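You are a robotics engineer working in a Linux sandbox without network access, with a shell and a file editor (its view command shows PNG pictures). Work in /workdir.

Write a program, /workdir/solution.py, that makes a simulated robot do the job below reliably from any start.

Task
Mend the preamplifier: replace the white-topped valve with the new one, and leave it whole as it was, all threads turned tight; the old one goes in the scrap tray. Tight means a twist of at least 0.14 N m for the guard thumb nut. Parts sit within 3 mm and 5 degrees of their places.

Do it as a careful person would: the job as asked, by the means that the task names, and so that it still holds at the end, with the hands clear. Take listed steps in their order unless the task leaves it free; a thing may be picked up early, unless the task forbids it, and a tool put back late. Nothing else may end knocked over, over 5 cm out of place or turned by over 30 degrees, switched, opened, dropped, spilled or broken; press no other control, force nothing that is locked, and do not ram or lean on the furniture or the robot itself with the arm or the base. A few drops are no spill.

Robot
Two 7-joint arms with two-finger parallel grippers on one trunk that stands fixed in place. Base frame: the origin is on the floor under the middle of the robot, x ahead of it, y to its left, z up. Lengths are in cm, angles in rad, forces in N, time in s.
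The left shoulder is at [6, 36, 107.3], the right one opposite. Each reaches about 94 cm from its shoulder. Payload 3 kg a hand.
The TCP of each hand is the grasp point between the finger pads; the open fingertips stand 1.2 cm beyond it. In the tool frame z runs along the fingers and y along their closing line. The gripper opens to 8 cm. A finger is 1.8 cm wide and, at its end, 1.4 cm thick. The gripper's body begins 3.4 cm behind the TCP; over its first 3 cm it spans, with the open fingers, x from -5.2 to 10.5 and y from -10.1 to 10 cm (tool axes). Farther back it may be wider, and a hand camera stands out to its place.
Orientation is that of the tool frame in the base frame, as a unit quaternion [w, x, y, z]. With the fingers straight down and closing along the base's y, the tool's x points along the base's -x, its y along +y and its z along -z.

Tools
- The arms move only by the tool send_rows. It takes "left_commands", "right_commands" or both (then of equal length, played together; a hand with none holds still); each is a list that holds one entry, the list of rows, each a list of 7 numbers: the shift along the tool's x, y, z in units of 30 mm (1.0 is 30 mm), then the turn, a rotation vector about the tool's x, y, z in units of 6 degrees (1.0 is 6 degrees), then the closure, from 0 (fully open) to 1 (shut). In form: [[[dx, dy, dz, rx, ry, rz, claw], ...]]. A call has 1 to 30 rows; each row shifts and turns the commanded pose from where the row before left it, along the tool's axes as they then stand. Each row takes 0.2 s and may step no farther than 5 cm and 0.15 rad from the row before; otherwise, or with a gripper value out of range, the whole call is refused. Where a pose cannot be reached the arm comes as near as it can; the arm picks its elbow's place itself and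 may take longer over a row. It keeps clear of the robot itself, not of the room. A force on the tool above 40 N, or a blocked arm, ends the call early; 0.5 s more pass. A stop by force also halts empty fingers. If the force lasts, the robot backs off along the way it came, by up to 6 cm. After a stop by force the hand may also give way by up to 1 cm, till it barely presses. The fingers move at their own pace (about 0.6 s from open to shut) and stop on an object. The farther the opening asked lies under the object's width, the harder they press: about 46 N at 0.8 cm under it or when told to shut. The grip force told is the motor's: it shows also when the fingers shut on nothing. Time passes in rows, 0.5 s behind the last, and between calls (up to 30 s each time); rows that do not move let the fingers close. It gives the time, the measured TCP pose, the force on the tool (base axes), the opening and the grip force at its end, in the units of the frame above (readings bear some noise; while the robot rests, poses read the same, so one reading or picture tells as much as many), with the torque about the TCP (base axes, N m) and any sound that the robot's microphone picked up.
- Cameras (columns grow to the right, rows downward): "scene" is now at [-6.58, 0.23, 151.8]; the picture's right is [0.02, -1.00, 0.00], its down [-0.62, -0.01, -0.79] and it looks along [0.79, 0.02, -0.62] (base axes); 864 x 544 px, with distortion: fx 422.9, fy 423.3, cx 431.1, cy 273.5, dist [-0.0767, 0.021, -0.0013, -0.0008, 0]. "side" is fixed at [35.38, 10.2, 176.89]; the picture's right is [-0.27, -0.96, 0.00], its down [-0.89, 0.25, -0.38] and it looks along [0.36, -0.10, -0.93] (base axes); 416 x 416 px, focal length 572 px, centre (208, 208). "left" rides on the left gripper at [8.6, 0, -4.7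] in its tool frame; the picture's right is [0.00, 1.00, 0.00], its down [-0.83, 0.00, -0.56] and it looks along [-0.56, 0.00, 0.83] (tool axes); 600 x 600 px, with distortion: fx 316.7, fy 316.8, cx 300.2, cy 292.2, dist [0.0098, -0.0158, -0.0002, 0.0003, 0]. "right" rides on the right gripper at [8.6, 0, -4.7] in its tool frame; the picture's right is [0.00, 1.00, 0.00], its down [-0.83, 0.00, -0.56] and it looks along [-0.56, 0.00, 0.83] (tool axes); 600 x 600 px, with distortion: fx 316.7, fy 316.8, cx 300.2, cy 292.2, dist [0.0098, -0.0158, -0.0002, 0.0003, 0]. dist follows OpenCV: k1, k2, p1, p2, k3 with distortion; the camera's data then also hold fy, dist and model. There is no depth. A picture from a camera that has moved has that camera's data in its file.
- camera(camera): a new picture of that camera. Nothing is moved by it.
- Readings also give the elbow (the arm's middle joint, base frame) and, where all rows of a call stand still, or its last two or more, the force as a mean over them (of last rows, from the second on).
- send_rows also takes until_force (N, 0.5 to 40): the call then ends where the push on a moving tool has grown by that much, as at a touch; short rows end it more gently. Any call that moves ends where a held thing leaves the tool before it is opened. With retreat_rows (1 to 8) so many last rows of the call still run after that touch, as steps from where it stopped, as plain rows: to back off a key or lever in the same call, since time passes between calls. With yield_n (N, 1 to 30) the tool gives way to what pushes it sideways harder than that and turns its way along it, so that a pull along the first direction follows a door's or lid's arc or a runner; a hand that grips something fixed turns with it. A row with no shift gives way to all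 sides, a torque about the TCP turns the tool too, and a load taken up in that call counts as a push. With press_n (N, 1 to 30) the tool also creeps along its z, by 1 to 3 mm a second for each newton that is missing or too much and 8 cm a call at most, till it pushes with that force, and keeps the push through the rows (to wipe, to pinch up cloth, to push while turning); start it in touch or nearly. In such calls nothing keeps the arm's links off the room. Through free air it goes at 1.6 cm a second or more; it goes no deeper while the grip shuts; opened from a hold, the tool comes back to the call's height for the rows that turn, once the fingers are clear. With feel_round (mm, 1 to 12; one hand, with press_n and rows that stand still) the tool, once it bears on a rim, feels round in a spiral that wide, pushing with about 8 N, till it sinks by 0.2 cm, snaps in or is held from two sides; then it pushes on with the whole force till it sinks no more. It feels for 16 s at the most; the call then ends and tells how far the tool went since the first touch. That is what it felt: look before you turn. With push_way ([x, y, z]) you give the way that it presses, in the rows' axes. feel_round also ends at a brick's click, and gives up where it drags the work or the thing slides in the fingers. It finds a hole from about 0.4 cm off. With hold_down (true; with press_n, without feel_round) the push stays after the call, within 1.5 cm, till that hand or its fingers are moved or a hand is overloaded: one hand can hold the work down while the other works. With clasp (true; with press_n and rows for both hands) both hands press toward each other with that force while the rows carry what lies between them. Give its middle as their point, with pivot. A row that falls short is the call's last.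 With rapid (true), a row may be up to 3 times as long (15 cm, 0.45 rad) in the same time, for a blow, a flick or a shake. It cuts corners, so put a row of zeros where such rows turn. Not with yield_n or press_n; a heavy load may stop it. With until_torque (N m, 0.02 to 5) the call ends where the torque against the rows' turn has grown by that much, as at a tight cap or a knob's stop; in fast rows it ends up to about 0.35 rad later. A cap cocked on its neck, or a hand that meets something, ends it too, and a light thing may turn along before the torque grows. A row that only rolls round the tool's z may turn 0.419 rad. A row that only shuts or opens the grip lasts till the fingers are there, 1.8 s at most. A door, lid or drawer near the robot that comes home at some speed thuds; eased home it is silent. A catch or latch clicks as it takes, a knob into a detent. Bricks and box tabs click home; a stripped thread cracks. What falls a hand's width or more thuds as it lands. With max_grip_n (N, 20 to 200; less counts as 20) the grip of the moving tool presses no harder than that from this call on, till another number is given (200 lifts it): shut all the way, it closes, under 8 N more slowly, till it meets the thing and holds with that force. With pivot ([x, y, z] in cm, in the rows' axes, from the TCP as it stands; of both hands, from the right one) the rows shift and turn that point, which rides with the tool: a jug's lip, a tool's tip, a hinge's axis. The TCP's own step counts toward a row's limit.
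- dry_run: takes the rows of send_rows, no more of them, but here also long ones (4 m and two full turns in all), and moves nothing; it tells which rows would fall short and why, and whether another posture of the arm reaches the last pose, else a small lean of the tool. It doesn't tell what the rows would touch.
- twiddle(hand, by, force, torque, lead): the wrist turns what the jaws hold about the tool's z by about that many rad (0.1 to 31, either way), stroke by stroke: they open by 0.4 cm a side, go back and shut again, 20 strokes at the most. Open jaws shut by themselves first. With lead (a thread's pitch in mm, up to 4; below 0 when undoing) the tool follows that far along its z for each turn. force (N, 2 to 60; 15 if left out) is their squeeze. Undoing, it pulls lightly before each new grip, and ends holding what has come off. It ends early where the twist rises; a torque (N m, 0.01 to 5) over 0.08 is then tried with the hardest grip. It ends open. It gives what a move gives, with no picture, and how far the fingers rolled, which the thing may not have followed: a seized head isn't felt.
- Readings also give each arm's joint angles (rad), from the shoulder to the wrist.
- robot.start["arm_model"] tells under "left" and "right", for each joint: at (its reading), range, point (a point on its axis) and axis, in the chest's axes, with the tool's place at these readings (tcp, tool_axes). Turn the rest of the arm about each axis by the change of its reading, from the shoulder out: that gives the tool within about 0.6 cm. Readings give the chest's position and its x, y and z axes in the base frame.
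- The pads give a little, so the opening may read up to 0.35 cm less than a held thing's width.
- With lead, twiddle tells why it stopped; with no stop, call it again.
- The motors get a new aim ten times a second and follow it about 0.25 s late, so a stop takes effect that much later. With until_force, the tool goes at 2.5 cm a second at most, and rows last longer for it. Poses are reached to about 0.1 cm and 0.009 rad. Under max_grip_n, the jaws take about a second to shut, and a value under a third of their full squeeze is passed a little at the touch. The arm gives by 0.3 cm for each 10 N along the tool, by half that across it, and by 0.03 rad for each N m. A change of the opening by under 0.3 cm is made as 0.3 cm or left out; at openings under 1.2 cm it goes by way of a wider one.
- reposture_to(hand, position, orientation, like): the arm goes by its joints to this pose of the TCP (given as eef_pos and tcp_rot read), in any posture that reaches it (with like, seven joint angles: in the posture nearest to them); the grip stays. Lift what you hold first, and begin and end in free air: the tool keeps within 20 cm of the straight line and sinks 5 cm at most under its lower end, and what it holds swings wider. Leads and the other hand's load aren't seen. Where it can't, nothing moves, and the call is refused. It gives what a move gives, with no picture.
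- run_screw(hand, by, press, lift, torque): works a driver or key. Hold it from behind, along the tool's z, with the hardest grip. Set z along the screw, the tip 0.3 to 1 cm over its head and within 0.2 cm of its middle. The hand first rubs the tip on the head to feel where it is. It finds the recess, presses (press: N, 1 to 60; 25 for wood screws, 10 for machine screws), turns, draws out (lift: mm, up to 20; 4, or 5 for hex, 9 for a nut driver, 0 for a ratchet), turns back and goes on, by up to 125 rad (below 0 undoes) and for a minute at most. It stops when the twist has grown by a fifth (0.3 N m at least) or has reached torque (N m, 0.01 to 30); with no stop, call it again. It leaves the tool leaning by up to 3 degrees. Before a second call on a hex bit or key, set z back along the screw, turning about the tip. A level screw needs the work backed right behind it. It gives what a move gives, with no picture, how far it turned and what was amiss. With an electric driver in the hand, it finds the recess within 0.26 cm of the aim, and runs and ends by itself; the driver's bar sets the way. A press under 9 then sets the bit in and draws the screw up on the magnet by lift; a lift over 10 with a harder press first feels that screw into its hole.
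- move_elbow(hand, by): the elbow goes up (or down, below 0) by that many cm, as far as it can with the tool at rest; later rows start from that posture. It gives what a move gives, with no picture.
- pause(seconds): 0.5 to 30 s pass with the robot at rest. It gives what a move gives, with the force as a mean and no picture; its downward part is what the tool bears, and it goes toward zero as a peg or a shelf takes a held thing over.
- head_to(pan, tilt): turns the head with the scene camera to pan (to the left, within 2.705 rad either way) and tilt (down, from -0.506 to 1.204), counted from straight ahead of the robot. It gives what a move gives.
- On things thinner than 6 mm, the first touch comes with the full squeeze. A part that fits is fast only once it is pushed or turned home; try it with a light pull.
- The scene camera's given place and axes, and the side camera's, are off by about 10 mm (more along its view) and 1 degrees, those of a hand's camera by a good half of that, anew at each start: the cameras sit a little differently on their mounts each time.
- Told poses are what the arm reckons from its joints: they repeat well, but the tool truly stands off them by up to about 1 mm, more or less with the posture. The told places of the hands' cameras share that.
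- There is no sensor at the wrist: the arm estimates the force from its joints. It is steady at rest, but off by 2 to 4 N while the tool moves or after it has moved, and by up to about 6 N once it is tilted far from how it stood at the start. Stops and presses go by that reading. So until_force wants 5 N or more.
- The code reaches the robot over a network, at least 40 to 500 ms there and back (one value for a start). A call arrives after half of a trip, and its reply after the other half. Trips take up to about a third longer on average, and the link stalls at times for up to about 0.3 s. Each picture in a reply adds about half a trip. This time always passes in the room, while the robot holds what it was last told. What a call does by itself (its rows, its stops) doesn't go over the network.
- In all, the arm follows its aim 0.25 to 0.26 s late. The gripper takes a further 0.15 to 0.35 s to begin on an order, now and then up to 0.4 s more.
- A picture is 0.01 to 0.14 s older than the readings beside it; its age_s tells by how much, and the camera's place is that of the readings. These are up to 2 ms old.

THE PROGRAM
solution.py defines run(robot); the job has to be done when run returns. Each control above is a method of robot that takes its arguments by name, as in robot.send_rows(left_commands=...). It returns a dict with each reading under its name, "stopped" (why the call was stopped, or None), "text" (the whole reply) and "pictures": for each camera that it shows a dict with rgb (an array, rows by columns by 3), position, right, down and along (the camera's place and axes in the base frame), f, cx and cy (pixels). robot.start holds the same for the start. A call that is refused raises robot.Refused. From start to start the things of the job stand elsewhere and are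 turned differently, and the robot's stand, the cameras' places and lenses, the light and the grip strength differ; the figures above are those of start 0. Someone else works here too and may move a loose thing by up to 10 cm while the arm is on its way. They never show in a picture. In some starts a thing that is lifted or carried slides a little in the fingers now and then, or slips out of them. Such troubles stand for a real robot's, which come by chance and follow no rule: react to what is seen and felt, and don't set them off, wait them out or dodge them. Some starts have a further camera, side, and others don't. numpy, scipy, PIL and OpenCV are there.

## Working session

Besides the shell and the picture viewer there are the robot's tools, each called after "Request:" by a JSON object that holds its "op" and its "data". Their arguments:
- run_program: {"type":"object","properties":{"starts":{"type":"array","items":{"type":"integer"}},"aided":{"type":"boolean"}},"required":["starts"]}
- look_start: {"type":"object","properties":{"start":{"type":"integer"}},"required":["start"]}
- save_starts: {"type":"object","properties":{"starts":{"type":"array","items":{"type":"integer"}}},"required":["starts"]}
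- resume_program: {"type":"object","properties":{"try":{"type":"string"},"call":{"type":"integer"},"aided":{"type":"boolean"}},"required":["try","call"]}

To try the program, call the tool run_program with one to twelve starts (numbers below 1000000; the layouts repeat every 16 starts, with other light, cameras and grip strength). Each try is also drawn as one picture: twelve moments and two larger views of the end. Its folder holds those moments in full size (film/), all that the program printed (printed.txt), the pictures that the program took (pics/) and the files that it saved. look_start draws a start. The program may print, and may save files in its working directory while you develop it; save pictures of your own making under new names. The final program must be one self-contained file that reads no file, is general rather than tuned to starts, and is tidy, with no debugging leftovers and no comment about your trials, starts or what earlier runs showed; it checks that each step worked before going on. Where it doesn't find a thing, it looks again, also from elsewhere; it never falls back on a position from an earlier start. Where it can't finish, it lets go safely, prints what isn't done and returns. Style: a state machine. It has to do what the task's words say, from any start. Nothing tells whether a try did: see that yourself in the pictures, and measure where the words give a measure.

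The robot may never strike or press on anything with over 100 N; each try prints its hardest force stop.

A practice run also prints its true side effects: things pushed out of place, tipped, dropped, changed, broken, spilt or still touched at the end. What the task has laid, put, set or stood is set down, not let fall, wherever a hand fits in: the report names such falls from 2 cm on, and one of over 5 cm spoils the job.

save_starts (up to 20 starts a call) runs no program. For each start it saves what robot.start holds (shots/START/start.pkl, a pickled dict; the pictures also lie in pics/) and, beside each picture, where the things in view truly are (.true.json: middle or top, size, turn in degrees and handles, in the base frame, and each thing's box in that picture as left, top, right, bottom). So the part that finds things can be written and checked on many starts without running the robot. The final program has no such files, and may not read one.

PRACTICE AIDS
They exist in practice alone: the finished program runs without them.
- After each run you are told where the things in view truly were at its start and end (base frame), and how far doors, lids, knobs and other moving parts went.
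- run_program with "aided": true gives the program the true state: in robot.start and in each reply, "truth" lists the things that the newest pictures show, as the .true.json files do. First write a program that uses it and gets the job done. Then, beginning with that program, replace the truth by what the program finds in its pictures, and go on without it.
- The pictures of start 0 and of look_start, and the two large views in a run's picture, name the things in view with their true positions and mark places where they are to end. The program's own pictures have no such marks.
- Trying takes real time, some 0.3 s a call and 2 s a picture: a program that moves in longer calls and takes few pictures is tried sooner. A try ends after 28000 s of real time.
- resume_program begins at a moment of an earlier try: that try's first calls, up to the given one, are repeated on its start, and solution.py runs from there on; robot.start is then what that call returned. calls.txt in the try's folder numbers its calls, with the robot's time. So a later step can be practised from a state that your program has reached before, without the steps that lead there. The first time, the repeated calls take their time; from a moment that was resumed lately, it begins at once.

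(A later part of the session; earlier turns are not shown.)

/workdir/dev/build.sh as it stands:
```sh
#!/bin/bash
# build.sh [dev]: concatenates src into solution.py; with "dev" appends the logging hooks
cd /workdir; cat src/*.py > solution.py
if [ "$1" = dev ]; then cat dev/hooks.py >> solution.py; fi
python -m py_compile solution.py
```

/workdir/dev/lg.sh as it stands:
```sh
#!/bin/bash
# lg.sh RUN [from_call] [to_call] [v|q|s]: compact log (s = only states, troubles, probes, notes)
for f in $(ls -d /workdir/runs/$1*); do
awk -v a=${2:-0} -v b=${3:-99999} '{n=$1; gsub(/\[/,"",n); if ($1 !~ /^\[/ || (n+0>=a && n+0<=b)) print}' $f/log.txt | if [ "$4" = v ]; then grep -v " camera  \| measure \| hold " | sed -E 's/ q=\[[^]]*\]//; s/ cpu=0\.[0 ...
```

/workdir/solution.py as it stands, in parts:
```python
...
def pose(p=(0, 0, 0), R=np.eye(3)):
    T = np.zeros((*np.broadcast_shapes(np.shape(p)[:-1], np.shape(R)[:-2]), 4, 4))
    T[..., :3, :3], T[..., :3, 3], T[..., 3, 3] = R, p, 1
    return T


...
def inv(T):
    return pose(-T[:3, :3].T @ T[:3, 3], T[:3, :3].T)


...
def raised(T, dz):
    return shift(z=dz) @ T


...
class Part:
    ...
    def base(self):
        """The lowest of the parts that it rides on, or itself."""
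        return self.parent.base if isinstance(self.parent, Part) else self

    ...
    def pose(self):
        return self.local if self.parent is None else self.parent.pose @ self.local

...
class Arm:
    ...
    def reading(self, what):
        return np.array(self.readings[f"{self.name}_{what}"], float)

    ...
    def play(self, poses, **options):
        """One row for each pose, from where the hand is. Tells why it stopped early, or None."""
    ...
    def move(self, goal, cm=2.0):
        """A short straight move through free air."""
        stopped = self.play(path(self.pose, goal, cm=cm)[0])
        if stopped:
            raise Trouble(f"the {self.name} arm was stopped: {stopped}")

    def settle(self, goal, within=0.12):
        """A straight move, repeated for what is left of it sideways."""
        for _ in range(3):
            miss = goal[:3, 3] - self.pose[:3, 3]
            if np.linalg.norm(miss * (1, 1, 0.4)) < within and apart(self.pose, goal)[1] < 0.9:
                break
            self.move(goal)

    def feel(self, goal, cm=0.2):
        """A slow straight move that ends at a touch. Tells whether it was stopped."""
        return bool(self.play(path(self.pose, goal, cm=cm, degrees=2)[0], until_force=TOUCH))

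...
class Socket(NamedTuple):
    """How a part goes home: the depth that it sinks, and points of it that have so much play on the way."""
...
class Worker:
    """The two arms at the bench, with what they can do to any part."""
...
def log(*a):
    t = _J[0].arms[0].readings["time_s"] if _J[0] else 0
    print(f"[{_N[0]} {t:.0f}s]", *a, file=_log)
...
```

```bash
cd /workdir && W=200 dev/lg.sh 028_start39 195 250 | grep -v "measure preamp\|measure holder" | head -40;  W=200 dev/lg.sh 028_start39 200 240 v | head -40
```

```text
[196 673s] STATE LIFT_SHIELD
[196 673s] choose shield ('left', array([0., 0., 8.]), array([ 0., 0., -1.]))
[199 679s] measure shield sup=0.79 d=[ 0.02 -0.02 0. ] ERR [ 0.01 -0.02 -0.11] yaw 0.2/-90.0 tilt 0.0/0
[201 682s] measure shield sup=0.69 d=[-0.04 0.04 0. ] ERR [-0.03 0.02 -0.11] yaw 0.2/-90.0 tilt 0.0/0
[203 687s] NOTE heard: pop
[205 690s] hold shield sup=0.48 move=[-0.06 0. -0.04] -0.0 belief ERR [-0.01 0. 0.07] yaw 0.2/-90.0 tilt 0.3/0 fit ERR [-0.07 0. 0.03] yaw 0.2/-90.0 tilt 0.3/0
[207 694s] hold shield sup=0.51 move=[-0.21 -0. 0.05] -0.5 belief ERR [-0.04 0.01 0.07] yaw 0.1/-90.0 tilt 0.1/0 fit ERR [-0.28 0.01 0.12] yaw 0.1/-90.0 tilt 0.6/0
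[209 700s] let go shield [64.35 -4.97 79.94] [64.35 -4.97 79.91]
[211 703s] STATE SCRAP_VALVE
[211 703s] choose old valve ('left', array([0. , 0. , 6.1]), array([ 0., 0., -1.]))
[214 707s] measure old valve sup=0.48 d=[ 0.1 -0.03 0. ] ERR [ 0.21 -0.04 -0.09] yaw 0.1/-90.0 tilt 0.0/0
[217 712s] measure old valve sup=0.48 d=[-0.09 -0.08 0. ] ERR [ 0.12 -0.12 -0.09] yaw 0.1/-90.0 tilt 0.0/0
[220 718s] NOTE heard: pop
[222 719s] hold old valve sup=0.44 move=[ 0.05 0. -0.15] 1.6 belief ERR [-0.11 -0.02 0.15] yaw -0.1/-90.0 tilt 0.1/0 fit ERR [-0.01 -0.02 0. ] yaw -0.0/-90.0 tilt 1.6/0
[226 730s] hold old valve sup=0.46 move=[ 0.1 0. -0.14] 1.9 belief ERR [-0.11 -0.05 0.08] yaw 90.2/-135.0 tilt 35.3/35 fit ERR [ 0.06 -0.05 -0.06] yaw 90.2/-135.0 tilt 33.4/35
[231 739s] hold old valve sup=0.17 move=[-0.06 0. 0.16] 1.2 belief ERR [ 0.12 0.02 -0.14] yaw 90.3/-135.0 tilt 35.4/35 fit ERR [0.07 0.02 0.05] yaw 90.3/-135.0 tilt 36.7/35
[234 749s] hold old valve sup=0.23 move=[ 0. -0. 0.15] 0.5 belief ERR [ 0.06 -0.04 -0.12] yaw -102.3/159.0 tilt 93.9/94 fit ERR [ 0.06 -0.04 0.04] yaw -102.7/159.0 tilt 94.4/94
[234 749s] measure scrap tray sup=0.50 d=[-0.42 0.33 0. ] ERR [ 0.07 0.25 -0.09] yaw 73.8/-106.0 tilt 0.0/0
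[234 749s] measure right nut sup=0.85 d=[0.12 0.01 0. ] ERR [ 0.06 -0.06 -0.04] yaw 14.8/101.0 tilt 0.0/0
[236 754s] let go old valve [ 73.29 -25.98 83.25] None
[238 762s] STATE SCRAP_VALVE
[240 765s] measure scrap tray sup=0.06 d=[-0.11 0.02 0. ] ERR [ 0.86 0.07 -9.69] yaw 73.0/179.0 tilt 0.0/4
[240 765s] NOT CONFIRMED scrap tray
[240 765s] seek scrap tray False
[240 765s] measure right nut sup=0.62 d=[ 0.03 -0.05 0. ] ERR [ 0.09 -0.11 -0.04] yaw 14.8/101.0 tilt 0.0/0
[240 765s] TROUBLE SCRAP_VALVE: not where it was: the scrap tray
[246 777s] measure shield sup=0.00 d=[ 0.01 -0.02 0. ] ERR [-0.04 0.01 -0.06] yaw 0.2/-90.0 tilt 0.0/0
[246 777s] NOT CONFIRMED shield
[246 777s] measure guard plate sup=0.56 d=[ 0.08 -0.01 0. ] ERR [-0.01 0.02 -0.1 ] yaw 90.3/0.0 tilt 0.0/0
[246 777s] measure left nut sup=0.76 d=[-0.03 0.05 0. ] ERR [ 0.01 0.04 -0.04] yaw -10.4/-88.0 tilt 0.0/0
[246 777s] measure right nut sup=0.05 d=[-0.17 0. 0. ] ERR [-0.08 -0.11 -0.04] yaw 14.8/101.0 tilt 0.0/0
[246 777s] NOT CONFIRMED right nut
[246 777s] seek scrap tray False
[246 777s] seek scrap tray False
[246 777s] seek shield False
[246 777s] seek shield False
[246 777s] seek right nut False
[246 777s] seek right nut False
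[250 784s] measure guard plate sup=0.56 d=[-0. 0. 0.] ERR [-0.02 0.02 -0.1 ] yaw 90.3/0.0 tilt 0.0/0
[250 784s] measure left nut sup=0.76 d=[-0. 0. 0.] ERR [ 0.01 0.04 -0.04] yaw -10.4/-88.0 tilt 0.0/0
[200 682s] l rows 11 {'until_force': 6.0} p=[66.11 10.01 92.32] yaw=-59.7 lean=0.3 F=[0.2 1.3 3.3] Mz=0.10 gap=5.63
[202 684s] l rows 1 p=[66.04 10.02 92.34] yaw=-59.9 lean=0.6 F=[-4.3 2.8 0.9] Mz=0.11 gap=3.81
[203 687s] NOTE heard: pop
[203 687s] l rows 10 p=[66.11 10.01 94.8 ] yaw=-59.8 lean=0.5 F=[-1.6 0.1 0.1] Mz=-0.09 gap=3.81 heard: pop
[204 690s] l rows 9 p=[ 66.01 10.02 102.28] yaw=-59.8 lean=0.5 F=[-1.9 1.2 0.3] Mz=-0.14 gap=3.81
[206 694s] l rows 12 p=[64.42 -5.01 91.88] yaw=-59.9 lean=0.5 F=[-0.8 0.4 -0.8] Mz=0.05 gap=3.81 cpu=1.6
[208 697s] l rows 8 {'until_force': 6.0} p=[64.41 -4.97 88.5 ] yaw=-59.9 lean=0.5 F=[-1.2 1.3 -0.4] Mz=0.24 gap=3.81
[209 700s] l rows 10 {'until_force': 6.0} p=[64.34 -4.95 87.92] yaw=-59.9 lean=0.5 F=[-0.7 1.1 -0.2] Mz=0.12 gap=3.81 stopped in row 10: TOUCH
[209 700s] let go shield [64.35 -4.97 79.94] [64.35 -4.97 79.91]
[210 701s] l rows 1 p=[64.34 -4.95 87.91] yaw=-59.9 lean=0.7 F=[-0.6 0.9 -0.3] Mz=0.11 gap=5.6
[211 703s] l rows 5 p=[64.31 -4.98 91.94] yaw=-59.9 lean=0.5 F=[1.2 1.4 1.5] Mz=-0.01 gap=5.6
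[211 703s] STATE SCRAP_VALVE
[211 703s] choose old valve ('left', array([0. , 0. , 6.1]), array([ 0., 0., -1.]))
[212 704s] l rows 1 p=[64.31 -4.98 91.92] yaw=-59.9 lean=0.5 F=[1.1 1.4 1.5] Mz=-0.02 gap=4.51
[213 707s] l rows 11 p=[66.12 10.04 95.56] yaw=-49.5 lean=0.2 F=[-1.5 1. 1.3] Mz=0.08 gap=4.51
[215 709s] l rows 2 p=[66.25 9.92 95.61] yaw=-50.2 lean=0.1 F=[-2.1 1.5 2. ] Mz=-0.05 gap=4.51
[216 712s] l rows 11 {'until_force': 6.0} p=[66.26 9.97 90.69] yaw=-49.5 lean=0.4 F=[-1.5 3. 0.2] Mz=0.18 gap=4.51
[218 713s] l rows 2 p=[66.16 9.89 90.61] yaw=-50.2 lean=0.2 F=[ 0.1 1.5 -2.3] Mz=0.12 gap=4.51
[219 715s] l rows 1 p=[66.11 9.91 90.6 ] yaw=-50.1 lean=0.2 F=[ 0.4 1.4 -0.1] Mz=-0.08 gap=2.72
[220 718s] NOTE heard: pop
[220 718s] l rows 10 p=[66.13 9.86 93. ] yaw=-50.1 lean=0.2 F=[-0.1 2.2 2.3] Mz=0.02 gap=2.72 heard: pop
[221 719s] l rows 4 p=[66.14 9.93 95.64] yaw=-50.1 lean=0.2 F=[-0.5 1.7 0. ] Mz=-0.19 gap=2.72
[223 724s] l rows 12 p=[ 62.06 -14.49 96.92] yaw=-89.8 lean=35.1 F=[1.3 1.3 1.6] Mz=-0.01 gap=2.72 cpu=1.6
[224 725s] r rows 1 p=[ 48. -36.1 118.12] yaw=0.0 lean=0.4 F=[ 0. -0.2 1.5] Mz=0.00 gap=4.9
[225 730s] r rows 17 p=[ 62.14 -22.8 98.29] yaw=90.0 lean=54.9 F=[-2.1 -1.7 2. ] Mz=-0.28 gap=4.9
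[227 734s] r rows 16 {'until_force': 6.0} p=[ 62.13 -16.95 94.16] yaw=89.9 lean=54.8 F=[-2.4 -2.1 1.8] Mz=-0.25 gap=4.9
[228 736s] r rows 1 p=[ 62.08 -16.99 94.17] yaw=89.8 lean=54.3 F=[-3.1 -0.2 1.5] Mz=-0.15 gap=3.05
[229 737s] l rows 1 p=[ 62.07 -14.5 96.9 ] yaw=-89.8 lean=35.2 F=[ 2.1 -0.3 2.5] Mz=0.01 gap=4.51
[230 739s] l rows 8 p=[ 62.01 -11.08 101.85] yaw=-90.0 lean=35.2 F=[0.8 0.2 1.8] Mz=-0.25 gap=4.51
[232 746s] l rows 16 p=[ 48.06 36. 118.51] yaw=0.2 lean=0.4 F=[ 0.2 2.3 -0.6] Mz=-0.10 gap=4.51 cpu=3.1
[233 749s] r rows 10 p=[ 74.46 -23.94 88.46] yaw=73.6 lean=4.2 F=[ 0.1 1.5 -0.2] Mz=0.03 gap=3.05
[235 751s] r rows 2 p=[ 74.02 -23.65 88.45] yaw=73.7 lean=4.3 F=[-0.3 0.4 -0.1] Mz=0.05 gap=3.05
[236 754s] r rows 12 {'until_force': 6.0} p=[ 73.96 -23.63 83.5 ] yaw=74.1 lean=4.2 F=[-1.3 2.2 2.2] Mz=0.15 gap=3.05
[236 754s] let go old valve [ 73.29 -25.98 83.25] None
[237 759s] r rows 1 p=[ 73.97 -23.63 83.47] yaw=74.1 lean=4.2 F=[-1.1 2.2 2.1] Mz=0.15 gap=4.26
[238 762s] r rows 9 p=[ 73.94 -23.68 91.47] yaw=74.1 lean=4.2 F=[-0.5 2.3 -0.9] Mz=-0.21 gap=4.26
[238 762s] STATE SCRAP_VALVE
[239 765s] r rows 12 p=[ 71.91 -22.05 92.99] yaw=-0.2 lean=0.4 F=[-0.8 -0.1 -0.8] Mz=-0.08 gap=4.26
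[240 765s] NOT CONFIRMED scrap tray
[240 765s] seek scrap tray False
```

```bash
cd /workdir && W=200 dev/lg.sh 028_start32 195 400 | grep -v "measure holder\|measure scrap" | cut -c1-190 | awk '!/probe/ || ++n%4==1' | head -50
```

```text
[195 759s] hold shield sup=0.56 move=[ 0.03 0. -0.11] 0.0 belief ERR [ 0.04 -0.11 0.03] yaw 0.1/-91.0 tilt 0.2/0 fit ERR [ 0.08 -0.11 -0.07] yaw 0.1/-91.0 tilt 0.2/0
[197 763s] hold shield sup=0.69 move=[-0.15 -0. 0.02] -1.6 belief ERR [ 0.05 -0.02 0. ] yaw 0.1/-93.0 tilt 0.2/0 fit ERR [-0.2 -0.02 0.02] yaw 0.1/-93.0 tilt 1.6/0
[197 763s] measure preamplifier sup=0.69 d=[-0.06 0.01 0. ] 
[197 763s] measure preamplifier sup=0.68 d=[-0. 0. 0.] 
[201 775s] probe shield off=[0.03 0.02 1.55] yaw=-0.01
[217 796s] probe shield off=[-0.02 0.11 1.59] yaw=-0.11
[234 817s] probe shield off=[ 0.22 -0.01 1.58] yaw=-0.27
[254 842s] probe shield off=[-0.1 0.13 1.55] yaw=-0.17
[274 867s] probe shield off=[-0.03 -0.34 1.58] yaw=0.25
[294 892s] probe shield off=[-0.25 -0.03 1.62] yaw=-0.52
[311 913s] probe shield off=[-0.07 0.11 1.67] yaw=0.25
[328 935s] probe shield off=[-0.06 0.1 1.61] yaw=-0.11
[339 950s] probe shield off=[-0.09 0.1 1.64] yaw=0.30
[356 971s] probe shield off=[ 0.18 -0.11 1.67] yaw=-0.01
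[370 988s] TROUBLE FIT_SHIELD: the shield does not go into its place
[373 995s] hold shield sup=0.75 move=[0.05 0. 0.06] 1.1 belief ERR [-0.09 0.01 -0.08] yaw -60.1/-154.0 tilt 9.8/9 fit ERR [ 0.03 0.01 -0.02] yaw -60.0/-154.0 tilt 8.7/9
[376 1001s] measure preamplifier sup=0.58 d=[ 0.04 0.06 -0. ] 
[376 1001s] measure guard plate sup=0.63 d=[-0.01 0.06 0. ] ERR [-0.08 0.05 -0.06] yaw 90.2/0.0 tilt 0.0/0
[376 1001s] measure left nut sup=0.88 d=[-0.06 -0.01 0. ] ERR [-0.03 0. -0. ] yaw -125.4/-32.0 tilt 0.0/0
[376 1001s] measure right nut sup=0.96 d=[-0.02 -0.04 0. ] ERR [-0.01 0.02 -0. ] yaw 175.0/80.0 tilt 0.0/0
[376 1001s] STATE FIT_SHIELD
[379 1008s] hold shield sup=0.57 move=[-0.13 -0. 0.14] 0.8 belief ERR [-0.06 -0.08 -0.06] yaw 0.5/-94.0 tilt 0.2/1 fit ERR [-0.13 -0.08 0.08] yaw 0.5/-94.0 tilt 0.8/1
[379 1008s] measure preamplifier sup=0.65 d=[-0.08 -0.12 0. ] 
[379 1008s] measure preamplifier sup=0.63 d=[ 0. -0. 0.] 
[381 1016s] probe shield off=[-0.01 -0.06 3.77] yaw=-0.16
[395 1036s] probe shield off=[ 0.06 -0.14 1.7 ] yaw=-0.00
```

```bash
cd /workdir && W=250 dev/lg.sh 028_start41 92 110 q | grep -v "measure\|camera" | cut -c1-260| head -24; for s in 34 35 36 39 40 43; do echo "== $s"; W=170 dev/lg.sh 028_start$s 0 999 s | grep -v "STATE\|calibrated\|seek\|let go\|stripe?" | awk '/probe/{c[$4]++; next} {print} END{for(k in c) printf "%s:%d ",k,c[k]; print ""}' | grep -v "TROUBLE\|look_below\|NOT CONF" | cut -c1-150 | sed -E 's/^\[([0-9]+) [0-9]+s\] /\1 /' | tr '\n' ';' | cut -c1-900; echo; done
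```

```text
[92 220s]     r send_rows 9  p=[ 58.23 -22.86  99.71] yaw=-0.3 lean=9.9 F=[-0.4 -0.3  0.1] Mz=-0.09 gap=8.0 q=[-0.28 -0.01  0.53  2.33  0.    0.64  0.25] cpu=0.1
[93 220s]   seek holder True [73.6  13.42 79.9 ] 
[93 220s] STATE STAND_VALVE
[94 224s]     r send_rows 9  p=[ 47.91 -35.96 118.4 ] yaw=0.0 lean=0.3 F=[-0.3 -0.1  1. ] Mz=-0.17 gap=8.0 q=[-0.36 -0.47  0.29  2.24  0.13  1.36 -0.12] cpu=0.8
[95 230s]   NOTE the left forearm leant on something, up to 35 N stopped in row 18: the arm was blocked
[95 230s]     l send_rows 18  p=[ 65.2   22.99 103.8 ] yaw=59.7 lean=69.2 F=[ 0.   1.4 -0.7] Mz=0.20 gap=2.68 q=[ 1.95 -0.43 -1.84  2.21  1.32  0.67  0.45] cpu=0.1 the left forearm leant on something, up to 35 N stopped in row 18: the arm was blocked
[96 234s]     l send_rows 18  p=[58.22 22.65 99.84] yaw=0.5 lean=10.1 F=[-1.2 -2.7 -0.2] Mz=0.07 gap=2.68 q=[ 1.91  0.08 -1.66  2.33  0.12  0.65  0.17] cpu=0.1
[97 234s]   hold new valve sup=0.45 move=[-0.04  0.    0.1 ] 4.1 belief ERR [ 0.2  -0.04 -0.27] yaw -12.3/-116.0 tilt 99.9/93 fit ERR [ 0.18 -0.04  0.01] yaw -20.6/-116.0 tilt 95.8/93
[98 237s]     l send_rows 9  p=[ 48.1   35.99 118.35] yaw=-0.1 lean=0.3 F=[-2.3 -0.7 -2.1] Mz=0.02 gap=2.68 q=[ 2.29  0.59 -2.47  2.22  0.36  1.42 -0.33] cpu=0.1
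[99 240s]     r send_rows 9  p=[ 58.15 -22.79  99.78] yaw=-0.2 lean=9.7 F=[0.6 0.3 1.3] Mz=-0.02 gap=8.0 q=[-0.28 -0.01  0.53  2.33 -0.01  0.65  0.26] cpu=0.0
[100 240s] STATE STAND_VALVE
[101 243s]     r send_rows 9  p=[ 47.99 -36.14 118.24] yaw=-0.1 lean=0.4 F=[0.3 0.  0.6] Mz=-0.11 gap=8.0 q=[-0.36 -0.47  0.3   2.24  0.14  1.35 -0.13] cpu=0.6
[102 251s]     l send_rows 30  p=[70.17 18.98 98.  ] yaw=-167.8 lean=90.0 F=[ 0.1 -2.8 -1.5] Mz=0.51 gap=2.68 q=[ 2.42 -0.67 -2.32  2.01  1.66  0.96  0.52] cpu=0.8
[103 252s]     l move_elbow  {'by': 25} p=[70.14 18.98 97.95] yaw=147.2 lean=89.8 F=[ 0.4 -2.4 -1.8] Mz=0.46 gap=2.68 q=[ 2.62 -0.56 -2.55  2.02  1.75  1.09  0.53] cpu=0.0 left hand out of reach, approached as far as the arm can: row 1
[104 254s]     l send_rows 4  p=[71.08 18.96 90.57] yaw=173.7 lean=89.9 F=[ 0.9 -0.1 -3. ] Mz=0.29 gap=2.68 q=[ 2.49 -0.85 -2.4   1.92  1.61  0.95  0.43] cpu=0.0
[105 254s]   hold new valve sup=0.37 move=[0.04 0.   0.36] 3.1 belief ERR [ 0.11  0.07 -0.5 ] yaw -65.7/105.0 tilt 0.2/14 fit ERR [ 0.17  0.07 -0.  ] yaw -65.7/105.0 tilt 3.0/14
[105 254s]   NOT CONFIRMED holder
[105 254s]   seek holder False
[105 254s] TROUBLE STAND_VALVE: not where it was: the holder
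[105 254s] TROUBLE STAND_VALVE: the left arm has no free way
[105 254s] TROUBLE STAND_VALVE: the left arm has no free way
[105 254s] TROUBLE STAND_VALVE: the left arm has no free way
[105 254s] TROUBLE STAND_VALVE: the left arm has no free way
[106 286s]   NOTE the left forearm leant on something, up to 22 N stopped in row 2: the arm was blocked (forearm on something outside)
== 34
138 NOTE heard: pop;154 NOTE heard: pop;174 tray filled True;186 stripe True ERR [ 0.01 -0.03 -0.07] yaw -145.0/125.0 tilt 0.0/0;200 NOTE heard: snap;219 NOTE heard: snap;272 proves_tight True;295 proves_tight True;300 inspect guard plate sup=0.77 move=[ 0.02 0.05 -0.02];300 inspect left nut sup=0.86 move=[-0. -0. -0.02];300 inspect right nut sup=0.86 move=[-0.02 -0. -0. ];left:1 guard:1 new:2 right:6 shield:1 ;

== 35
117 NOTE heard: pop;132 NOTE heard: pop;152 tray filled True;165 stripe True ERR [-0.03 0.02 -0.06] yaw -152.2/118.0 tilt 0.0/0;180 NOTE heard: snap;204 NOTE heard: snap;242 proves_tight True;264 proves_tight True;269 inspect guard plate sup=0.75 move=[ 0.01 0.02 -0.03];269 inspect left nut sup=0.88 move=[ 0.05 0.02 -0.02];269 inspect right nut sup=0.89 move=[ 0.06 0. -0.01];left:1 guard:1 new:3 right:1 shield:2 ;

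== 36
120 NOTE heard: pop;136 NOTE heard: pop;160 tray filled True;175 stripe True ERR [0.17 0.09 0.01] yaw -150.4/119.0 tilt 0.0/0;194 NOTE heard: snap;217 NOTE heard: snap;256 proves_tight True;280 proves_tight True;285 inspect guard plate sup=0.69 move=[-0. 0.08 0.01];285 inspect left nut sup=0.92 move=[-0.08 0.01 0.01];285 inspect right nut sup=0.82 move=[-0.05 -0.05 -0.03];left:1 guard:1 new:3 right:1 shield:2 ;

== 39
203 NOTE heard: pop;220 NOTE heard: pop;new:26 ;

== 40
141 NOTE heard: pop;177 NOTE stopped in row 10: the held thing left the tool;178 NOTE heard: thud;267 NOTE heard: pop;288 tray filled True;303 stripe True ERR [0.06 0. 0.03] yaw -145.0/125.0 tilt 0.0/0;320 NOTE heard: snap;new:3 ;

== 43
131 NOTE heard: pop;147 NOTE heard: pop;168 tray filled True;180 stripe True ERR [-0.19 -0.08 -0.01] yaw -140.1/129.0 tilt 0.0/0;197 NOTE heard: snap;218 NOTE heard: snap;258 proves_tight True;279 proves_tight True;284 inspect guard plate sup=0.71 move=[ 0.04 0.09 -0.04];284 inspect left nut sup=0.87 move=[ 0.01 0.02 -0.02];284 inspect right nut sup=0.84 move=[ 0.02 -0.01 -0.03];left:1 guard:1 new:2 right:1 shield:1 ;
```

```bash
cd /workdir && W=200 dev/lg.sh 028_start32 198 212 v | cut -c1-150; echo ...; W=200 dev/lg.sh 028_start32 379 425 v | cut -c1-150
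```

```text
[198 765s] l rows 2 p=[ 76.02 5.05 101.15] yaw=59.6 lean=0.3 F=[-0.5 0.9 -0.2] Mz=-0.23 gap=3.76
[199 766s] l rows 2 p=[ 75.92 5.04 101.22] yaw=59.6 lean=0.5 F=[0.6 1.8 0.1] Mz=-0.21 gap=3.76
[200 773s] l rows 30 {'until_force': 6.0} p=[76. 5.04 95.28] yaw=59.6 lean=0.2 F=[ 0.5 -1.7 2.2] Mz=-0.24 gap=3.76
[201 775s] l rows 18 {'until_force': 6.0} p=[75.96 5.07 93.98] yaw=59.6 lean=0.3 F=[-1.1 1.1 3.5] Mz=-0.04 gap=3.76 stopped in row 10: TOUCH
[201 775s] probe shield off=[0.03 0.02 1.55] yaw=-0.01
[202 776s] l rows 2 p=[75.97 5.02 94.3 ] yaw=59.6 lean=0.1 F=[ 2. -0.5 0.6] Mz=-0.03 gap=3.76
[203 778s] l rows 2 p=[75.97 5. 94.35] yaw=59.7 lean=0.3 F=[2.1 0.5 0. ] Mz=-0.01 gap=3.76
[204 779s] l rows 2 p=[75.9 5.02 94.33] yaw=59.4 lean=0.5 F=[2.8 0.7 0. ] Mz=0.02 gap=3.76
[205 780s] l rows 2 p=[75.92 4.99 94.36] yaw=59.5 lean=0.1 F=[4. 1. 0.9] Mz=-0.03 gap=3.76
[206 782s] l rows 14 {'until_force': 6.0} p=[75.92 4.99 93.97] yaw=59.5 lean=0.1 F=[1.9 1.1 1.6] Mz=-0.10 gap=3.76 stopped in row 6: TOUCH
[206 782s] probe shield off=[-0.03 -0.05 1.54] yaw=-0.11
[207 783s] l rows 2 p=[75.94 4.96 94.38] yaw=59.5 lean=0.2 F=[3.6 0.7 0. ] Mz=-0.30 gap=3.76
[208 784s] l rows 2 p=[75.86 5.03 94.34] yaw=59.5 lean=0.5 F=[ 5.9 -2.4 0.3] Mz=-0.26 gap=3.76
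[209 785s] l rows 2 p=[75.91 5.1 94.36] yaw=59.5 lean=0.5 F=[ 6. -3.9 -1.1] Mz=-0.25 gap=3.76
[210 786s] l rows 2 p=[75.8 5.08 94.37] yaw=59.8 lean=0.1 F=[ 6.1 -4.4 0.4] Mz=-0.18 gap=3.76
[211 788s] l rows 13 {'until_force': 6.0} p=[75.82 5.07 93.99] yaw=59.8 lean=0.1 F=[-0.6 0.9 2.7] Mz=-0.09 gap=3.76 stopped in row 5: TOUCH
[211 788s] probe shield off=[-0.16 0.04 1.56] yaw=0.24
[212 789s] l rows 2 p=[75.83 5.08 94.35] yaw=59.8 lean=0.1 F=[-1.1 1.3 -0.3] Mz=-0.11 gap=3.76
...
[380 1009s] l rows 2 p=[ 75.93 4.92 101.18] yaw=59.6 lean=0.4 F=[-0.6 0.7 0.7] Mz=-0.18 gap=3.76
[381 1016s] l rows 30 {'until_force': 6.0} p=[75.96 4.91 96.2 ] yaw=59.6 lean=0.4 F=[-0.6 1.3 2.4] Mz=0.05 gap=3.76 stopped in row 28: TOUCH
[381 1016s] probe shield off=[-0.01 -0.06 3.77] yaw=-0.16
[382 1017s] l rows 2 p=[75.94 4.95 96.53] yaw=59.6 lean=0.4 F=[-0.3 1.6 -0.4] Mz=-0.06 gap=3.76
[383 1018s] l rows 2 p=[75.85 5.03 96.52] yaw=59.6 lean=0.1 F=[ 1.1 0.8 -0.3] Mz=-0.08 gap=3.76
[384 1020s] l rows 25 {'until_force': 6.0} p=[75.85 5.01 96.17] yaw=59.6 lean=0.3 F=[0.6 1.1 2.4] Mz=-0.08 gap=3.76 stopped in row 4: TOUCH
[384 1020s] probe shield off=[-0.03 0.05 3.74] yaw=-0.16
[385 1021s] l rows 2 p=[75.84 5.04 96.49] yaw=59.6 lean=0.1 F=[ 0.2 1.5 -0.3] Mz=-0.18 gap=3.76
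[386 1022s] l rows 2 p=[76.04 4.96 96.48] yaw=60.1 lean=0.3 F=[-0.2 1.5 0.5] Mz=-0.19 gap=3.76
[387 1026s] l rows 24 {'until_force': 6.0} p=[76.05 4.99 94.17] yaw=60.1 lean=0.3 F=[-0.9 1.1 2. ] Mz=-0.14 gap=3.76 stopped in row 15: TOUCH
[387 1026s] probe shield off=[0.17 0.06 1.74] yaw=0.35
[388 1027s] l rows 2 p=[76.04 5.01 94.47] yaw=60.1 lean=0.3 F=[-0.2 1.1 -0.5] Mz=-0.17 gap=3.76
[389 1028s] l rows 2 p=[75.91 4.99 94.51] yaw=59.7 lean=0.1 F=[ 1.7 4.1 -0.6] Mz=-0.17 gap=3.76
[390 1029s] l rows 2 p=[75.81 4.87 94.61] yaw=59.7 lean=0.3 F=[ 3.1 4.2 -0.9] Mz=-0.30 gap=3.76
[391 1031s] l rows 14 {'until_force': 6.0} p=[75.8 4.81 94.13] yaw=59.7 lean=0.3 F=[1.7 4. 0.5] Mz=-0.21 gap=3.76 stopped in row 6: TOUCH
[391 1031s] probe shield off=[-0.08 -0.15 1.7 ] yaw=-0.00
[392 1032s] l rows 2 p=[75.79 4.81 94.44] yaw=59.7 lean=0.3 F=[ 1.8 3.8 -0.9] Mz=-0.11 gap=3.76
[393 1033s] l rows 2 p=[75.92 4.79 94.44] yaw=59.7 lean=0.1 F=[0.2 4.2 0.2] Mz=-0.14 gap=3.76
[394 1034s] l rows 2 p=[76.06 4.81 94.5 ] yaw=59.7 lean=0.4 F=[-0.9 2.7 0.4] Mz=-0.23 gap=3.76
[395 1036s] l rows 14 {'until_force': 6.0} p=[76.02 4.82 94.13] yaw=59.7 lean=0.3 F=[0.5 2.3 2.7] Mz=-0.17 gap=3.76 stopped in row 5: TOUCH
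[395 1036s] probe shield off=[ 0.06 -0.14 1.7 ] yaw=-0.00
[396 1037s] l rows 2 p=[76.01 4.82 94.43] yaw=59.7 lean=0.3 F=[0.2 1.7 1. ] Mz=-0.24 gap=3.76
[397 1038s] l rows 2 p=[75.81 4.92 94.51] yaw=59.7 lean=0.3 F=[1.5 1.4 0.1] Mz=-0.26 gap=3.76
[398 1039s] l rows 2 p=[75.76 4.99 94.5 ] yaw=59.6 lean=0.5 F=[ 1.9 -0.3 0.3] Mz=-0.24 gap=3.76
[399 1041s] l rows 14 {'until_force': 6.0} p=[75.81 5.04 94.17] yaw=59.7 lean=0.5 F=[0.7 0. 1.1] Mz=-0.15 gap=3.76 stopped in row 5: TOUCH
[399 1041s] probe shield off=[-0.04 0.09 1.74] yaw=-0.00
[400 1042s] l rows 2 p=[75.79 5.01 94.44] yaw=59.7 lean=0.5 F=[ 0.2 0.2 -0.9] Mz=-0.14 gap=3.76
[401 1043s] l rows 2 p=[75.78 4.97 94.62] yaw=59.7 lean=0.3 F=[ 2.7 -1. -1. ] Mz=-0.07 gap=3.76
[402 1044s] l rows 2 p=[75.76 4.93 94.61] yaw=59.7 lean=0.3 F=[ 4.1 -0.3 0.5] Mz=-0.12 gap=3.76
[403 1045s] l rows 2 p=[75.74 4.94 94.56] yaw=59.6 lean=0.3 F=[ 5.1 -1.2 1.6] Mz=-0.15 gap=3.76
[404 1047s] l rows 14 {'until_force': 6.0} p=[75.76 4.94 94.21] yaw=59.7 lean=0.2 F=[ 2.8 -0.3 1.6] Mz=-0.11 gap=3.76 stopped in row 6: TOUCH
[404 1047s] probe shield off=[-0.14 -0.02 1.78] yaw=-0.00
[405 1048s] l rows 2 p=[75.78 4.95 94.49] yaw=59.6 lean=0.2 F=[ 5.6 -1.9 -1.5] Mz=-0.24 gap=3.76
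[406 1049s] l rows 2 p=[75.84 4.92 94.54] yaw=59.6 lean=0.5 F=[ 1.2 -0.5 -2.1] Mz=-0.17 gap=3.76
[407 1050s] l rows 2 p=[76.05 4.85 94.52] yaw=60.1 lean=0.5 F=[-1.1 0.6 -0.9] Mz=-0.25 gap=3.76
[408 1054s] l rows 15 {'until_force': 6.0} p=[76.02 4.86 92.7 ] yaw=60.1 lean=0.5 F=[-0.4 1.3 2.2] Mz=-0.16 gap=3.76 stopped in row 13: TOUCH
[408 1054s] probe shield off=[ 0.03 -0.08 0.27] yaw=0.35
[409 1056s] l rows 8 {'press_n': 18} p=[76.05 4.85 92.62] yaw=60.1 lean=0.6 F=[-3.8 3.2 17.4] Mz=-0.14 gap=3.76
[410 1058s] NOTE heard: snap
[410 1058s] l rows 8 {'press_n': 27} p=[76.01 5. 92.53] yaw=60.1 lean=0.4 F=[-10.3 6.2 26.6] Mz=-0.22 gap=3.76 heard: snap
[410 1058s] let go shield [75.93 4.94 84.5 ] [75.89 4.91 84.4 ]
[411 1060s] l rows 1 p=[76. 5.01 92.53] yaw=60.1 lean=0.3 F=[-0.1 -0.4 1.4] Mz=-0.18 gap=5.65
[412 1062s] l rows 6 p=[76.07 4.88 95.36] yaw=60.1 lean=0.5 F=[-0.6 0.9 0.9] Mz=-0.12 gap=5.65
[412 1062s] STATE FIT_PLATE
[412 1062s] choose guard plate ('left', array([0. , 0. , 1.35]), array([ 0., 0., -1.]))
[413 1064s] l rows 1 p=[76.08 4.88 95.35] yaw=60.1 lean=0.5 F=[-0.6 0.9 0.8] Mz=-0.12 gap=6.17
[414 1068s] l rows 17 p=[76.38 41.03 85.25] yaw=0.1 lean=0.4 F=[-1. 1.4 0.5] Mz=-0.12 gap=6.17
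[416 1071s] l rows 9 {'until_force': 6.0} p=[76.39 41.03 81.36] yaw=0.2 lean=0.2 F=[0.4 0.2 1.5] Mz=0.05 gap=6.17
[418 1073s] l rows 1 p=[76.38 41.02 81.36] yaw=0.1 lean=0.2 F=[0.5 0.3 1.6] Mz=-0.01 gap=4.33
[419 1076s] l rows 10 p=[76.38 41.02 83.76] yaw=0.2 lean=0.2 F=[-1.4 0.2 -1.1] Mz=-0.09 gap=4.33
[420 1077s] l rows 3 p=[76.41 41.02 85.38] yaw=0.2 lean=0.2 F=[-0.7 1. -2. ] Mz=-0.23 gap=4.33
[422 1082s] l rows 18 p=[75.77 4.86 98.81] yaw=-90.2 lean=0.1 F=[0.6 0.3 1.4] Mz=-0.04 gap=4.33
[424 1084s] l rows 2 p=[75.9 5.12 97.33] yaw=-90.2 lean=0.1 F=[-0.5 0.8 1.3] Mz=-0.13 gap=4.33
[425 1088s] l rows 16 {'until_force': 6.0} p=[75.92 5.03 94.78] yaw=-90.2 lean=0.1 F=[ 0.3 -0.4 3.5] Mz=-0.24 gap=4.33 stopped in row 16: TOUCH
[425 1088s] probe guard plate off=[ 0.01 -0.06 -0. ] yaw=-0.03
[425 1088s] let go guard plate [75.92 5.03 93.37] [75.91 5.09 93.37]
```

```bash
cd /workdir && W=220 dev/lg.sh 028_start39 40 160 | grep -v "measure preamp\|measure scrap" | cut -c1-200 | awk '!/probe/ || ++n%3==2' | head -36; for s in 34 35 36 43; do W=200 dev/lg.sh 028_start$s 0 999 s | grep "probe shield" | cut -c1-70 | tr '\n' ' '; done
```

```text
[41 76s] measure new valve sup=0.63 d=[-0.02 -0.01 0. ] ERR [-0.08 -0.01 -0.04] yaw 15.6/-91.0 tilt 92.4/93
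[46 83s] hold new valve sup=0.69 move=[-0.05 -0. -0.08] 0.2 belief ERR [ 0.08 0.01 -0.02] yaw 12.2/-91.0 tilt 92.4/93 fit ERR [ 0.04 0.01 -0.08] yaw 11.8/-91.0 tilt 92.2/93
[50 94s] hold new valve sup=0.41 move=[-0.04 -0. -0.23] 0.3 belief ERR [ 0.1 -0. 0.03] yaw -91.7/80.0 tilt 0.2/1 fit ERR [ 0.06 -0. -0.18] yaw -91.7/80.0 tilt 0.5/1
[50 94s] measure holder sup=0.58 d=[0.45 0.24 0. ] ERR [ 0.55 0.26 -0.09] yaw 12.4/-77.0 tilt 0.0/0
[50 94s] measure holder sup=0.58 d=[0. 0. 0.] ERR [ 0.56 0.26 -0.09] yaw 12.4/-77.0 tilt 0.0/0
[56 102s] probe new valve off=[-0.08 0.03 1.21] yaw=-0.07
[68 116s] probe new valve off=[0.02 0.09 1.21] yaw=-0.07
[79 130s] probe new valve off=[-0.27 0.05 1.2 ] yaw=-0.12
[88 141s] probe new valve off=[-0.02 0.21 1.19] yaw=-0.17
[99 155s] probe new valve off=[0.25 0.05 1.35] yaw=-0.06
[109 167s] probe new valve off=[-0.11 -0.36 1.2 ] yaw=0.37
[118 179s] probe new valve off=[ 0.3 -0.11 1.34] yaw=-0.15
[128 192s] probe new valve off=[-0.31 0.15 1.18] yaw=0.30
[139 207s] probe new valve off=[-0.19 -0.29 0.14] yaw=-0.12
[139 207s] let go new valve [63.96 23.36 80.65] [64.16 23.66 80.51]
[141 210s] STATE UNDO_NUTS
[141 210s] choose left nut ('left', array([0. , 0. , 1.6]), array([ 0., 0., -1.]))
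[144 215s] measure holder sup=0.55 d=[-0.24 -0.31 0. ] ERR [ 0.12 -0.05 -0.09] yaw 12.3/-78.0 tilt 0.0/0
[144 215s] measure left nut sup=0.74 d=[-0. 0.01 0. ] ERR [ 0.04 -0.07 -0.04] yaw 0.1/-90.0 tilt 0.0/0
[147 219s] measure left nut sup=0.74 d=[-0.03 -0.02 0. ] ERR [ 0.01 -0.09 -0.04] yaw 0.1/-90.0 tilt 0.0/0
[154 402s] hold left nut sup=0.76 move=[-0.14 0. -0.01] 1.3 belief ERR [-0.02 0.01 0.05] yaw -10.4/-89.0 tilt 1.3/0 fit ERR [-0.13 0.01 0.04] yaw -10.4/-89.0 tilt 0.6/0
[156 407s] hold left nut sup=0.85 move=[-0.15 -0. 0. ] 0.5 belief ERR [ 0.05 -0.02 0.05] yaw -10.3/-88.0 tilt 0.2/2 fit ERR [-0.09 -0.02 0.06] yaw -10.3/-88.0 tilt 0.7/2
[158 412s] let go left nut [68.38 32.97 79.93] [68.38 32.97 79.91]
[160 415s] choose right nut ('left', array([0. , 0. , 1.6]), array([ 0., 0., -1.]))
[217 829s] probe shield off=[-0.01 0.06 0.02] yaw=-0.18 [198 776s] probe shield off=[-0.04 -0.06 1.55] yaw=-0.10 [203 784s] probe shield off=[ 0.08 -0.02 0.08] yaw=-0.10 [212 799s] probe shield off=[ 0.07 -0.05 1.56] yaw=0.20 [216 806s] probe shield off=[-0.03 -0.02 0.1 ] yaw=-0.32 [217 806s] probe shield off=[ 0.05 -0.01 0.09] yaw=0.15 
```

```bash
cd /workdir && ls runs/028_start32/state_* | tr '\n' ' '; grep STATE runs/028_start32/log.txt | tr '\n' ' '; cat > dev/exp.py <<'E'

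_fi = Worker.feel_in
def feel_in(self, part, base, local, socket):
    if part is self.shield: socket = Socket(8.4, 0.05)
    try: goal = _fi(self, part, base, local, socket)
    except Trouble: goal = base.pose @ local; log("EXP first failed")
    arm = part.parent; T0 = arm.pose; T0[2, 3] = (goal @ inv(part.local))[2, 3]
    h = 3.9 if part is self.shield else socket.depth
    for r, a in ((.12, 0), (.12, 130), (.2, 250), (.2, 40), (.28, 170), (.28, 300)) if part is not self.nuts[0] else ():
        arm.move(raised(arm.pose, T0[2, 3] + h + .5 - arm.pose[2, 3]), cm=.5)
        d = r * np.array([np.cos(np.radians(a)), np.sin(np.radians(a)), 0])
        arm.settle(raised(pose(d) @ T0, h + .5), .06)
        arm.feel(raised(arm.pose, -h - 1)); s = f"EXP {part.name} r={r} touch {arm.pose[:3, 3] - T0[:3, 3]}"
        for k in range(2):
            if arm.pose[2, 3] - T0[2, 3] < .3: break
            t = arm.readings["time_s"]
            arm.play([arm.pose] * 2, press_n=9, feel_round=4)
            txt = [l for l in arm.readings["text"].split("\n") if l.strip() and not l.startswith(("stops so far", "left_", "right_", "chest", "head", "time_s", "truth", "left joints", "right joints"))]
            s += f" -> {arm.pose[:3, 3] - T0[:3, 3]} {arm.readings['time_s'] - t:.0f}s F={arm.reading('ft_force')} {txt}"
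        log(s)
        if arm.pose[2, 3] - T0[2, 3] < .3: T0[:2, 3] = arm.pose[:2, 3]
    if arm.pose[2, 3] - T0[2, 3] > .3:
        arm.move(raised(arm.pose, socket.depth + 2), cm=.5)
        return _fi(self, part, base, local, socket)
    if part is self.nuts[1]: raise SystemExit
    return goal
Worker.feel_in = feel_in
E
dev/build.sh dev; cat dev/exp.py >> solution.py
```

```text
runs/028_start32/state_0000.pkl runs/028_start32/state_0034.pkl runs/028_start32/state_0054.pkl runs/028_start32/state_0097.pkl runs/028_start32/state_0114.pkl runs/028_start32/state_0129.pkl runs/028_start32/state_0154.pkl runs/028_start32/state_0156.pkl runs/028_start32/state_0185.pkl runs/028_start32/state_0376.pkl runs/028_start32/state_0412.pkl runs/028_start32/state_0427.pkl runs/028_start32/state_0478.pkl [0 0s] STATE SURVEY [34 55s] STATE STAND_VALVE [54 106s] STATE UNDO_NUTS [97 559s] STATE LIFT_PLATE [114 595s] STATE LIFT_SHIELD [129 624s] STATE SCRAP_VALVE [154 681s] STATE SCRAP_VALVE [156 687s] STATE FIT_VALVE [185 743s] STATE FIT_SHIELD [376 1001s] STATE FIT_SHIELD [412 1062s] STATE FIT_PLATE [427 1091s] STATE TIGHTEN_NUTS [478 1479s] STATE INSPECT 
```

```bash
cd /workdir && echo /workdir/runs/028_start32/state_0156.pkl > dev/resume.txt; sed -n '157p' runs/028_start32/calls.txt | cut -c1-150
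```

```text
157 691.1 s send_rows
```

Request:
{"op": "resume_program", "data": {"try": "runs/028_start32", "call": 156, "aided": true}}

```text
start 32: the program ran to its end; ended at 1117 s after 185 calls; force stops 0; side effects: amp nut1 is still touched; picture: runs/029_start32/film.png
truly, at the start (base frame, cm): guard plate middle [76.1, 5.0, 93.9], turned -90.0 degrees; valve middle [73.6, 22.3, 81.5], turned 145.0 degrees; valve shield middle [76.1, 5.0, 88.8], turned -90.0 degrees; guard thumb nut middle [76.1, 10.6, 95.1], turned -90.0 degrees; guard thumb nut middle [76.1, -0.6, 95.1], turned -90.0 degrees; white-topped valve middle [76.1, 5.0, 88.7], turned -90.0 degrees; scrap tray top [77.2, -16.3, 80.4], turned -98.0 degrees; scrap tray middle [77.2, -16.3, 81.2], turned -98.0 degrees
truly, at the end (base frame, cm): guard plate middle [76.0, 4.9, 93.9], turned -91.0 degrees; valve middle [75.9, 4.9, 88.7], turned -88.0 degrees; valve shield middle [75.9, 4.9, 88.8], turned -95.0 degrees; guard thumb nut middle [76.4, 33.0, 80.7], turned -32.0 degrees; guard thumb nut middle [75.9, -0.7, 95.6], turned 81.0 degrees; white-topped valve middle [75.6, -16.1, 81.9], turned 180.0 degrees; scrap tray top [76.3, -16.3, 80.4], turned -98.0 degrees; valve preamplifier middle [77.1, 4.9, 87.7], turned -91.0 degrees; scrap tray middle [76.3, -16.3, 81.2], turned -98.0 degrees; preamplifier leaflet middle [96.2, 7.4, 93.3], turned -89.0 degrees; valve holder middle [78.5, 18.8, 81.0], turned -70.0 degrees; pencil middle [97.3, -23.4, 88.9], turned -29.0 degrees; pen middle [97.6, -26.5, 87.5], turned 29.0 degrees; marker pen middle [100.3, -23.3, 87.1], turned 17.0 degrees; pen middle [102.5, -23.6, 87.5], turned -152.0 degrees; top sideboard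 drawer middle [82.2, -13.0, 63.0], slid to 0.0 (shut 0.0, open 30.8)
truly, parts that move: top sideboard drawer slides from 0 (shut) to 308 (open) mm: 0 at the start, 0 to 0 on the way, 0 at the end; left sideboard door turns from 0 (shut) to 108 (open) degrees: 0 at the start, 0 to 0 on the way, 0 at the end
```

```bash
cd /workdir; grep "EXP\|probe" runs/029_start32/log.txt | sed -E 's/  +/ /g' | cut -c1-330
```

```text
[181 736s] probe new valve off=[-0.09 -0.08 0.12] yaw=0.15
[185 745s] EXP new valve r=0.12 touch [ 0.17 -0.06 1.4 ] -> [0.01 0.09 0.13] 4s F=[-1.8 0.3 3.5] ['the left tool went since the first touch: [-0.21, 0.16, -1.26]', 'stopped in row 2 (left hand): it sank and bears again, or is held from two sides; the commanded pose is now the measured one']
[190 755s] EXP new valve r=0.12 touch [-0.1 0.08 1.4 ] -> [-0.03 -0.04 0.12] 3s F=[-1.7 2.2 2.4] ['the left tool went since the first touch: [0.04, -0.14, -1.27]', 'stopped in row 2 (left hand): it sank and bears again, or is held from two sides; the commanded pose is now the measured one']
[194 768s] EXP new valve r=0.2 touch [-0.03 -0.08 0.39] -> [-0.24 -0.13 0.15] 8s F=[0.9 1.8 1.3] ['the left tool went since the first touch: [-0.21, -0.04, 0.04]', 'stopped in row 2 (left hand): it sank and bears again, or is held from two sides; the commanded pose is now the measured one']
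[198 777s] EXP new valve r=0.2 touch [0.21 0.16 1.37] -> [0.19 0.08 0.11] 4s F=[-0.2 0.5 3.3] ['the left tool went since the first touch: [-0.07, -0.02, -1.25]', 'stopped in row 2 (left hand): it sank and bears again, or is held from two sides; the commanded pose is now the measured one']
[203 786s] EXP new valve r=0.28 touch [-0.33 0. 1.4 ] -> [-0.07 -0.06 0.17] 3s F=[-0.5 1.5 3.1] ['the left tool went since the first touch: [0.17, -0.04, -1.25]', 'stopped in row 2 (left hand): it sank and bears again, or is held from two sides; the commanded pose is now the measured one']
[207 795s] EXP new valve r=0.28 touch [ 0.11 -0.21 1.4 ] -> [ 0.08 -0.04 0.13] 4s F=[-1.5 1.1 3.1] ['the left tool went since the first touch: [-0.05, 0.2, -1.27]', 'stopped in row 2 (left hand): it sank and bears again, or is held from two sides; the commanded pose is now the measured one']
[226 833s] probe shield off=[-0.08 -0.05 1.52] yaw=-0.19
[229 838s] probe shield off=[-0.01 -0.02 0.05] yaw=-0.19
[232 848s] EXP shield r=0.12 touch [0.11 0.01 0.07]
[236 874s] EXP shield r=0.12 touch [-0.05 0.13 1.52] -> [-0.31 -0.18 0.02] 18s F=[2.2 1.5 8.7] ['the left tool went since the first touch: [-0.27, -0.23, -0.03]']
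[240 890s] EXP shield r=0.2 touch [ 0.01 -0.07 0.41] -> [0.45 0.08 0.01] 7s F=[-1.7 0.8 4.3] ['the left tool went since the first touch: [0.41, 0.13, 0.0]', 'stopped in row 2 (left hand): it sank and bears again, or is held from two sides; the commanded pose is now the measured one']
[245 904s] EXP shield r=0.2 touch [0.13 0.11 3.5 ] -> [-0.11 0.12 -0. ] 7s F=[-0.1 -0.5 2.6] ['the left tool went since the first touch: [-0.26, 0.01, -3.47]', 'stopped in row 2 (left hand): it sank and bears again, or is held from two sides; the commanded pose is now the measured one']
[250 917s] EXP shield r=0.28 touch [-0.23 0.01 1.47] -> [-0.16 -0.08 -0.01] 4s F=[-0.4 0.3 1.3] ['the left tool went since the first touch: [0.08, -0.07, -1.47]', 'stopped in row 2 (left hand): it sank and bears again, or is held from two sides; the commanded pose is now the measured one']
[254 929s] EXP shield r=0.28 touch [ 0.15 -0.28 3.47] -> [ 0.22 -0.05 0.02] 6s F=[-0.2 1.2 2.9] ['the left tool went since the first touch: [0.07, 0.22, -3.45]', 'stopped in row 2 (left hand): it sank and bears again, or is held from two sides; the commanded pose is now the measured one']
[270 961s] probe guard plate off=[-0. -0.05 -0.03] yaw=0.29
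[273 968s] EXP guard plate r=0.12 touch [ 0.11 0.01 -0.01]
[277 980s] EXP guard plate r=0.12 touch [-0.04 -0.01 1.39] -> [-0.19 0. -0.01] 7s F=[ 6.8 -3.3 -0.4] ['the left tool went since the first touch: [-0.12, -0.01, 0.01]', 'stopped in row 2 (left hand): it sank and bears again, or is held from two sides; the commanded pose is now the measured one']
[284 999s] EXP guard plate r=0.2 touch [-0.11 -0.11 2.04] -> [-0.12 -0.32 1.09] 5s F=[0.7 0.5 2.2] ['the left tool went since the first touch: [-0.02, -0.17, -0.93]', 'stopped in row 2 (left hand): it sank and bears again, or is held from two sides; the commanded pose is now the measured one'] -> [ 0.02 -0.02 0.08] 6s F=[-0.3 0.
[289 1012s] EXP guard plate r=0.2 touch [0.2 0.03 2.01] -> [ 0.08 -0.04 -0.07] 7s F=[-0.3 0.3 2.1] ['the left tool went since the first touch: [-0.11, -0.06, -2.07]', 'stopped in row 2 (left hand): it sank and bears again, or is held from two sides; the commanded pose is now the measured one']
[294 1028s] EXP guard plate r=0.28 touch [-0.24 0. 2.18] -> [-0.16 -0.16 1.34] 6s F=[ 0.8 -0.2 4. ] ['the left tool went since the first touch: [0.09, -0.16, -0.84]', 'stopped in row 2 (left hand): it sank and bears again, or is held from two sides; the commanded pose is now the measured one'] -> [-0.08 -0.02 -0.07] 5s F=[-1.2 0
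[298 1038s] EXP guard plate r=0.28 touch [ 0.15 -0.23 2.04] -> [ 0.1 -0.04 -0.1 ] 5s F=[-1.5 1.2 3.6] ['the left tool went since the first touch: [-0.06, 0.19, -2.1]', 'stopped in row 2 (left hand): it sank and bears again, or is held from two sides; the commanded pose is now the measured one']
[314 1067s] probe right nut off=[ 0.05 -0.04 0.56] yaw=0.32
[317 1072s] probe right nut off=[-0.13 -0.01 -0.04] yaw=-0.14
[319 1075s] EXP right nut r=0.12 touch [ 0.02 0.01 -0.03]
[322 1080s] EXP right nut r=0.12 touch [-0.02 0.01 -0.04]
[328 1090s] EXP right nut r=0.2 touch [-0.05 -0.27 0.59] -> [ 0. -0.01 -0.04] 4s F=[-0.3 1.2 0.8] ['the right tool went since the first touch: [0.05, 0.26, -0.63]', 'stopped in row 2 (right hand): it sank and bears again, or is held from two sides; the commanded pose is now the measured one']
[332 1099s] EXP right nut r=0.2 touch [0.07 0.05 0.52] -> [ 0. 0.01 -0.03] 4s F=[1. 0.6 0.2] ['the right tool went since the first touch: [-0.17, -0.16, -0.62]', 'stopped in row 2 (right hand): it sank and bears again, or is held from two sides; the commanded pose is now the measured one']
[337 1109s] EXP right nut r=0.28 touch [-0.3 0.11 0.59] -> [-0.01 -0.07 -0.02] 5s F=[ 1.6 -0.2 1.4] ['the right tool went since the first touch: [0.28, -0.13, -0.6]', 'stopped in row 2 (right hand): it sank and bears again, or is held from two sides; the commanded pose is now the measured one']
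[341 1117s] EXP right nut r=0.28 touch [ 0.14 -0.21 0.61] -> [-0.01 0.02 -0.03] 4s F=[ 0.6 -0.1 2.5] ['the right tool went since the first touch: [-0.14, 0.24, -0.63]', 'stopped in row 2 (right hand): it sank and bears again, or is held from two sides; the commanded pose is now the measured one']
```

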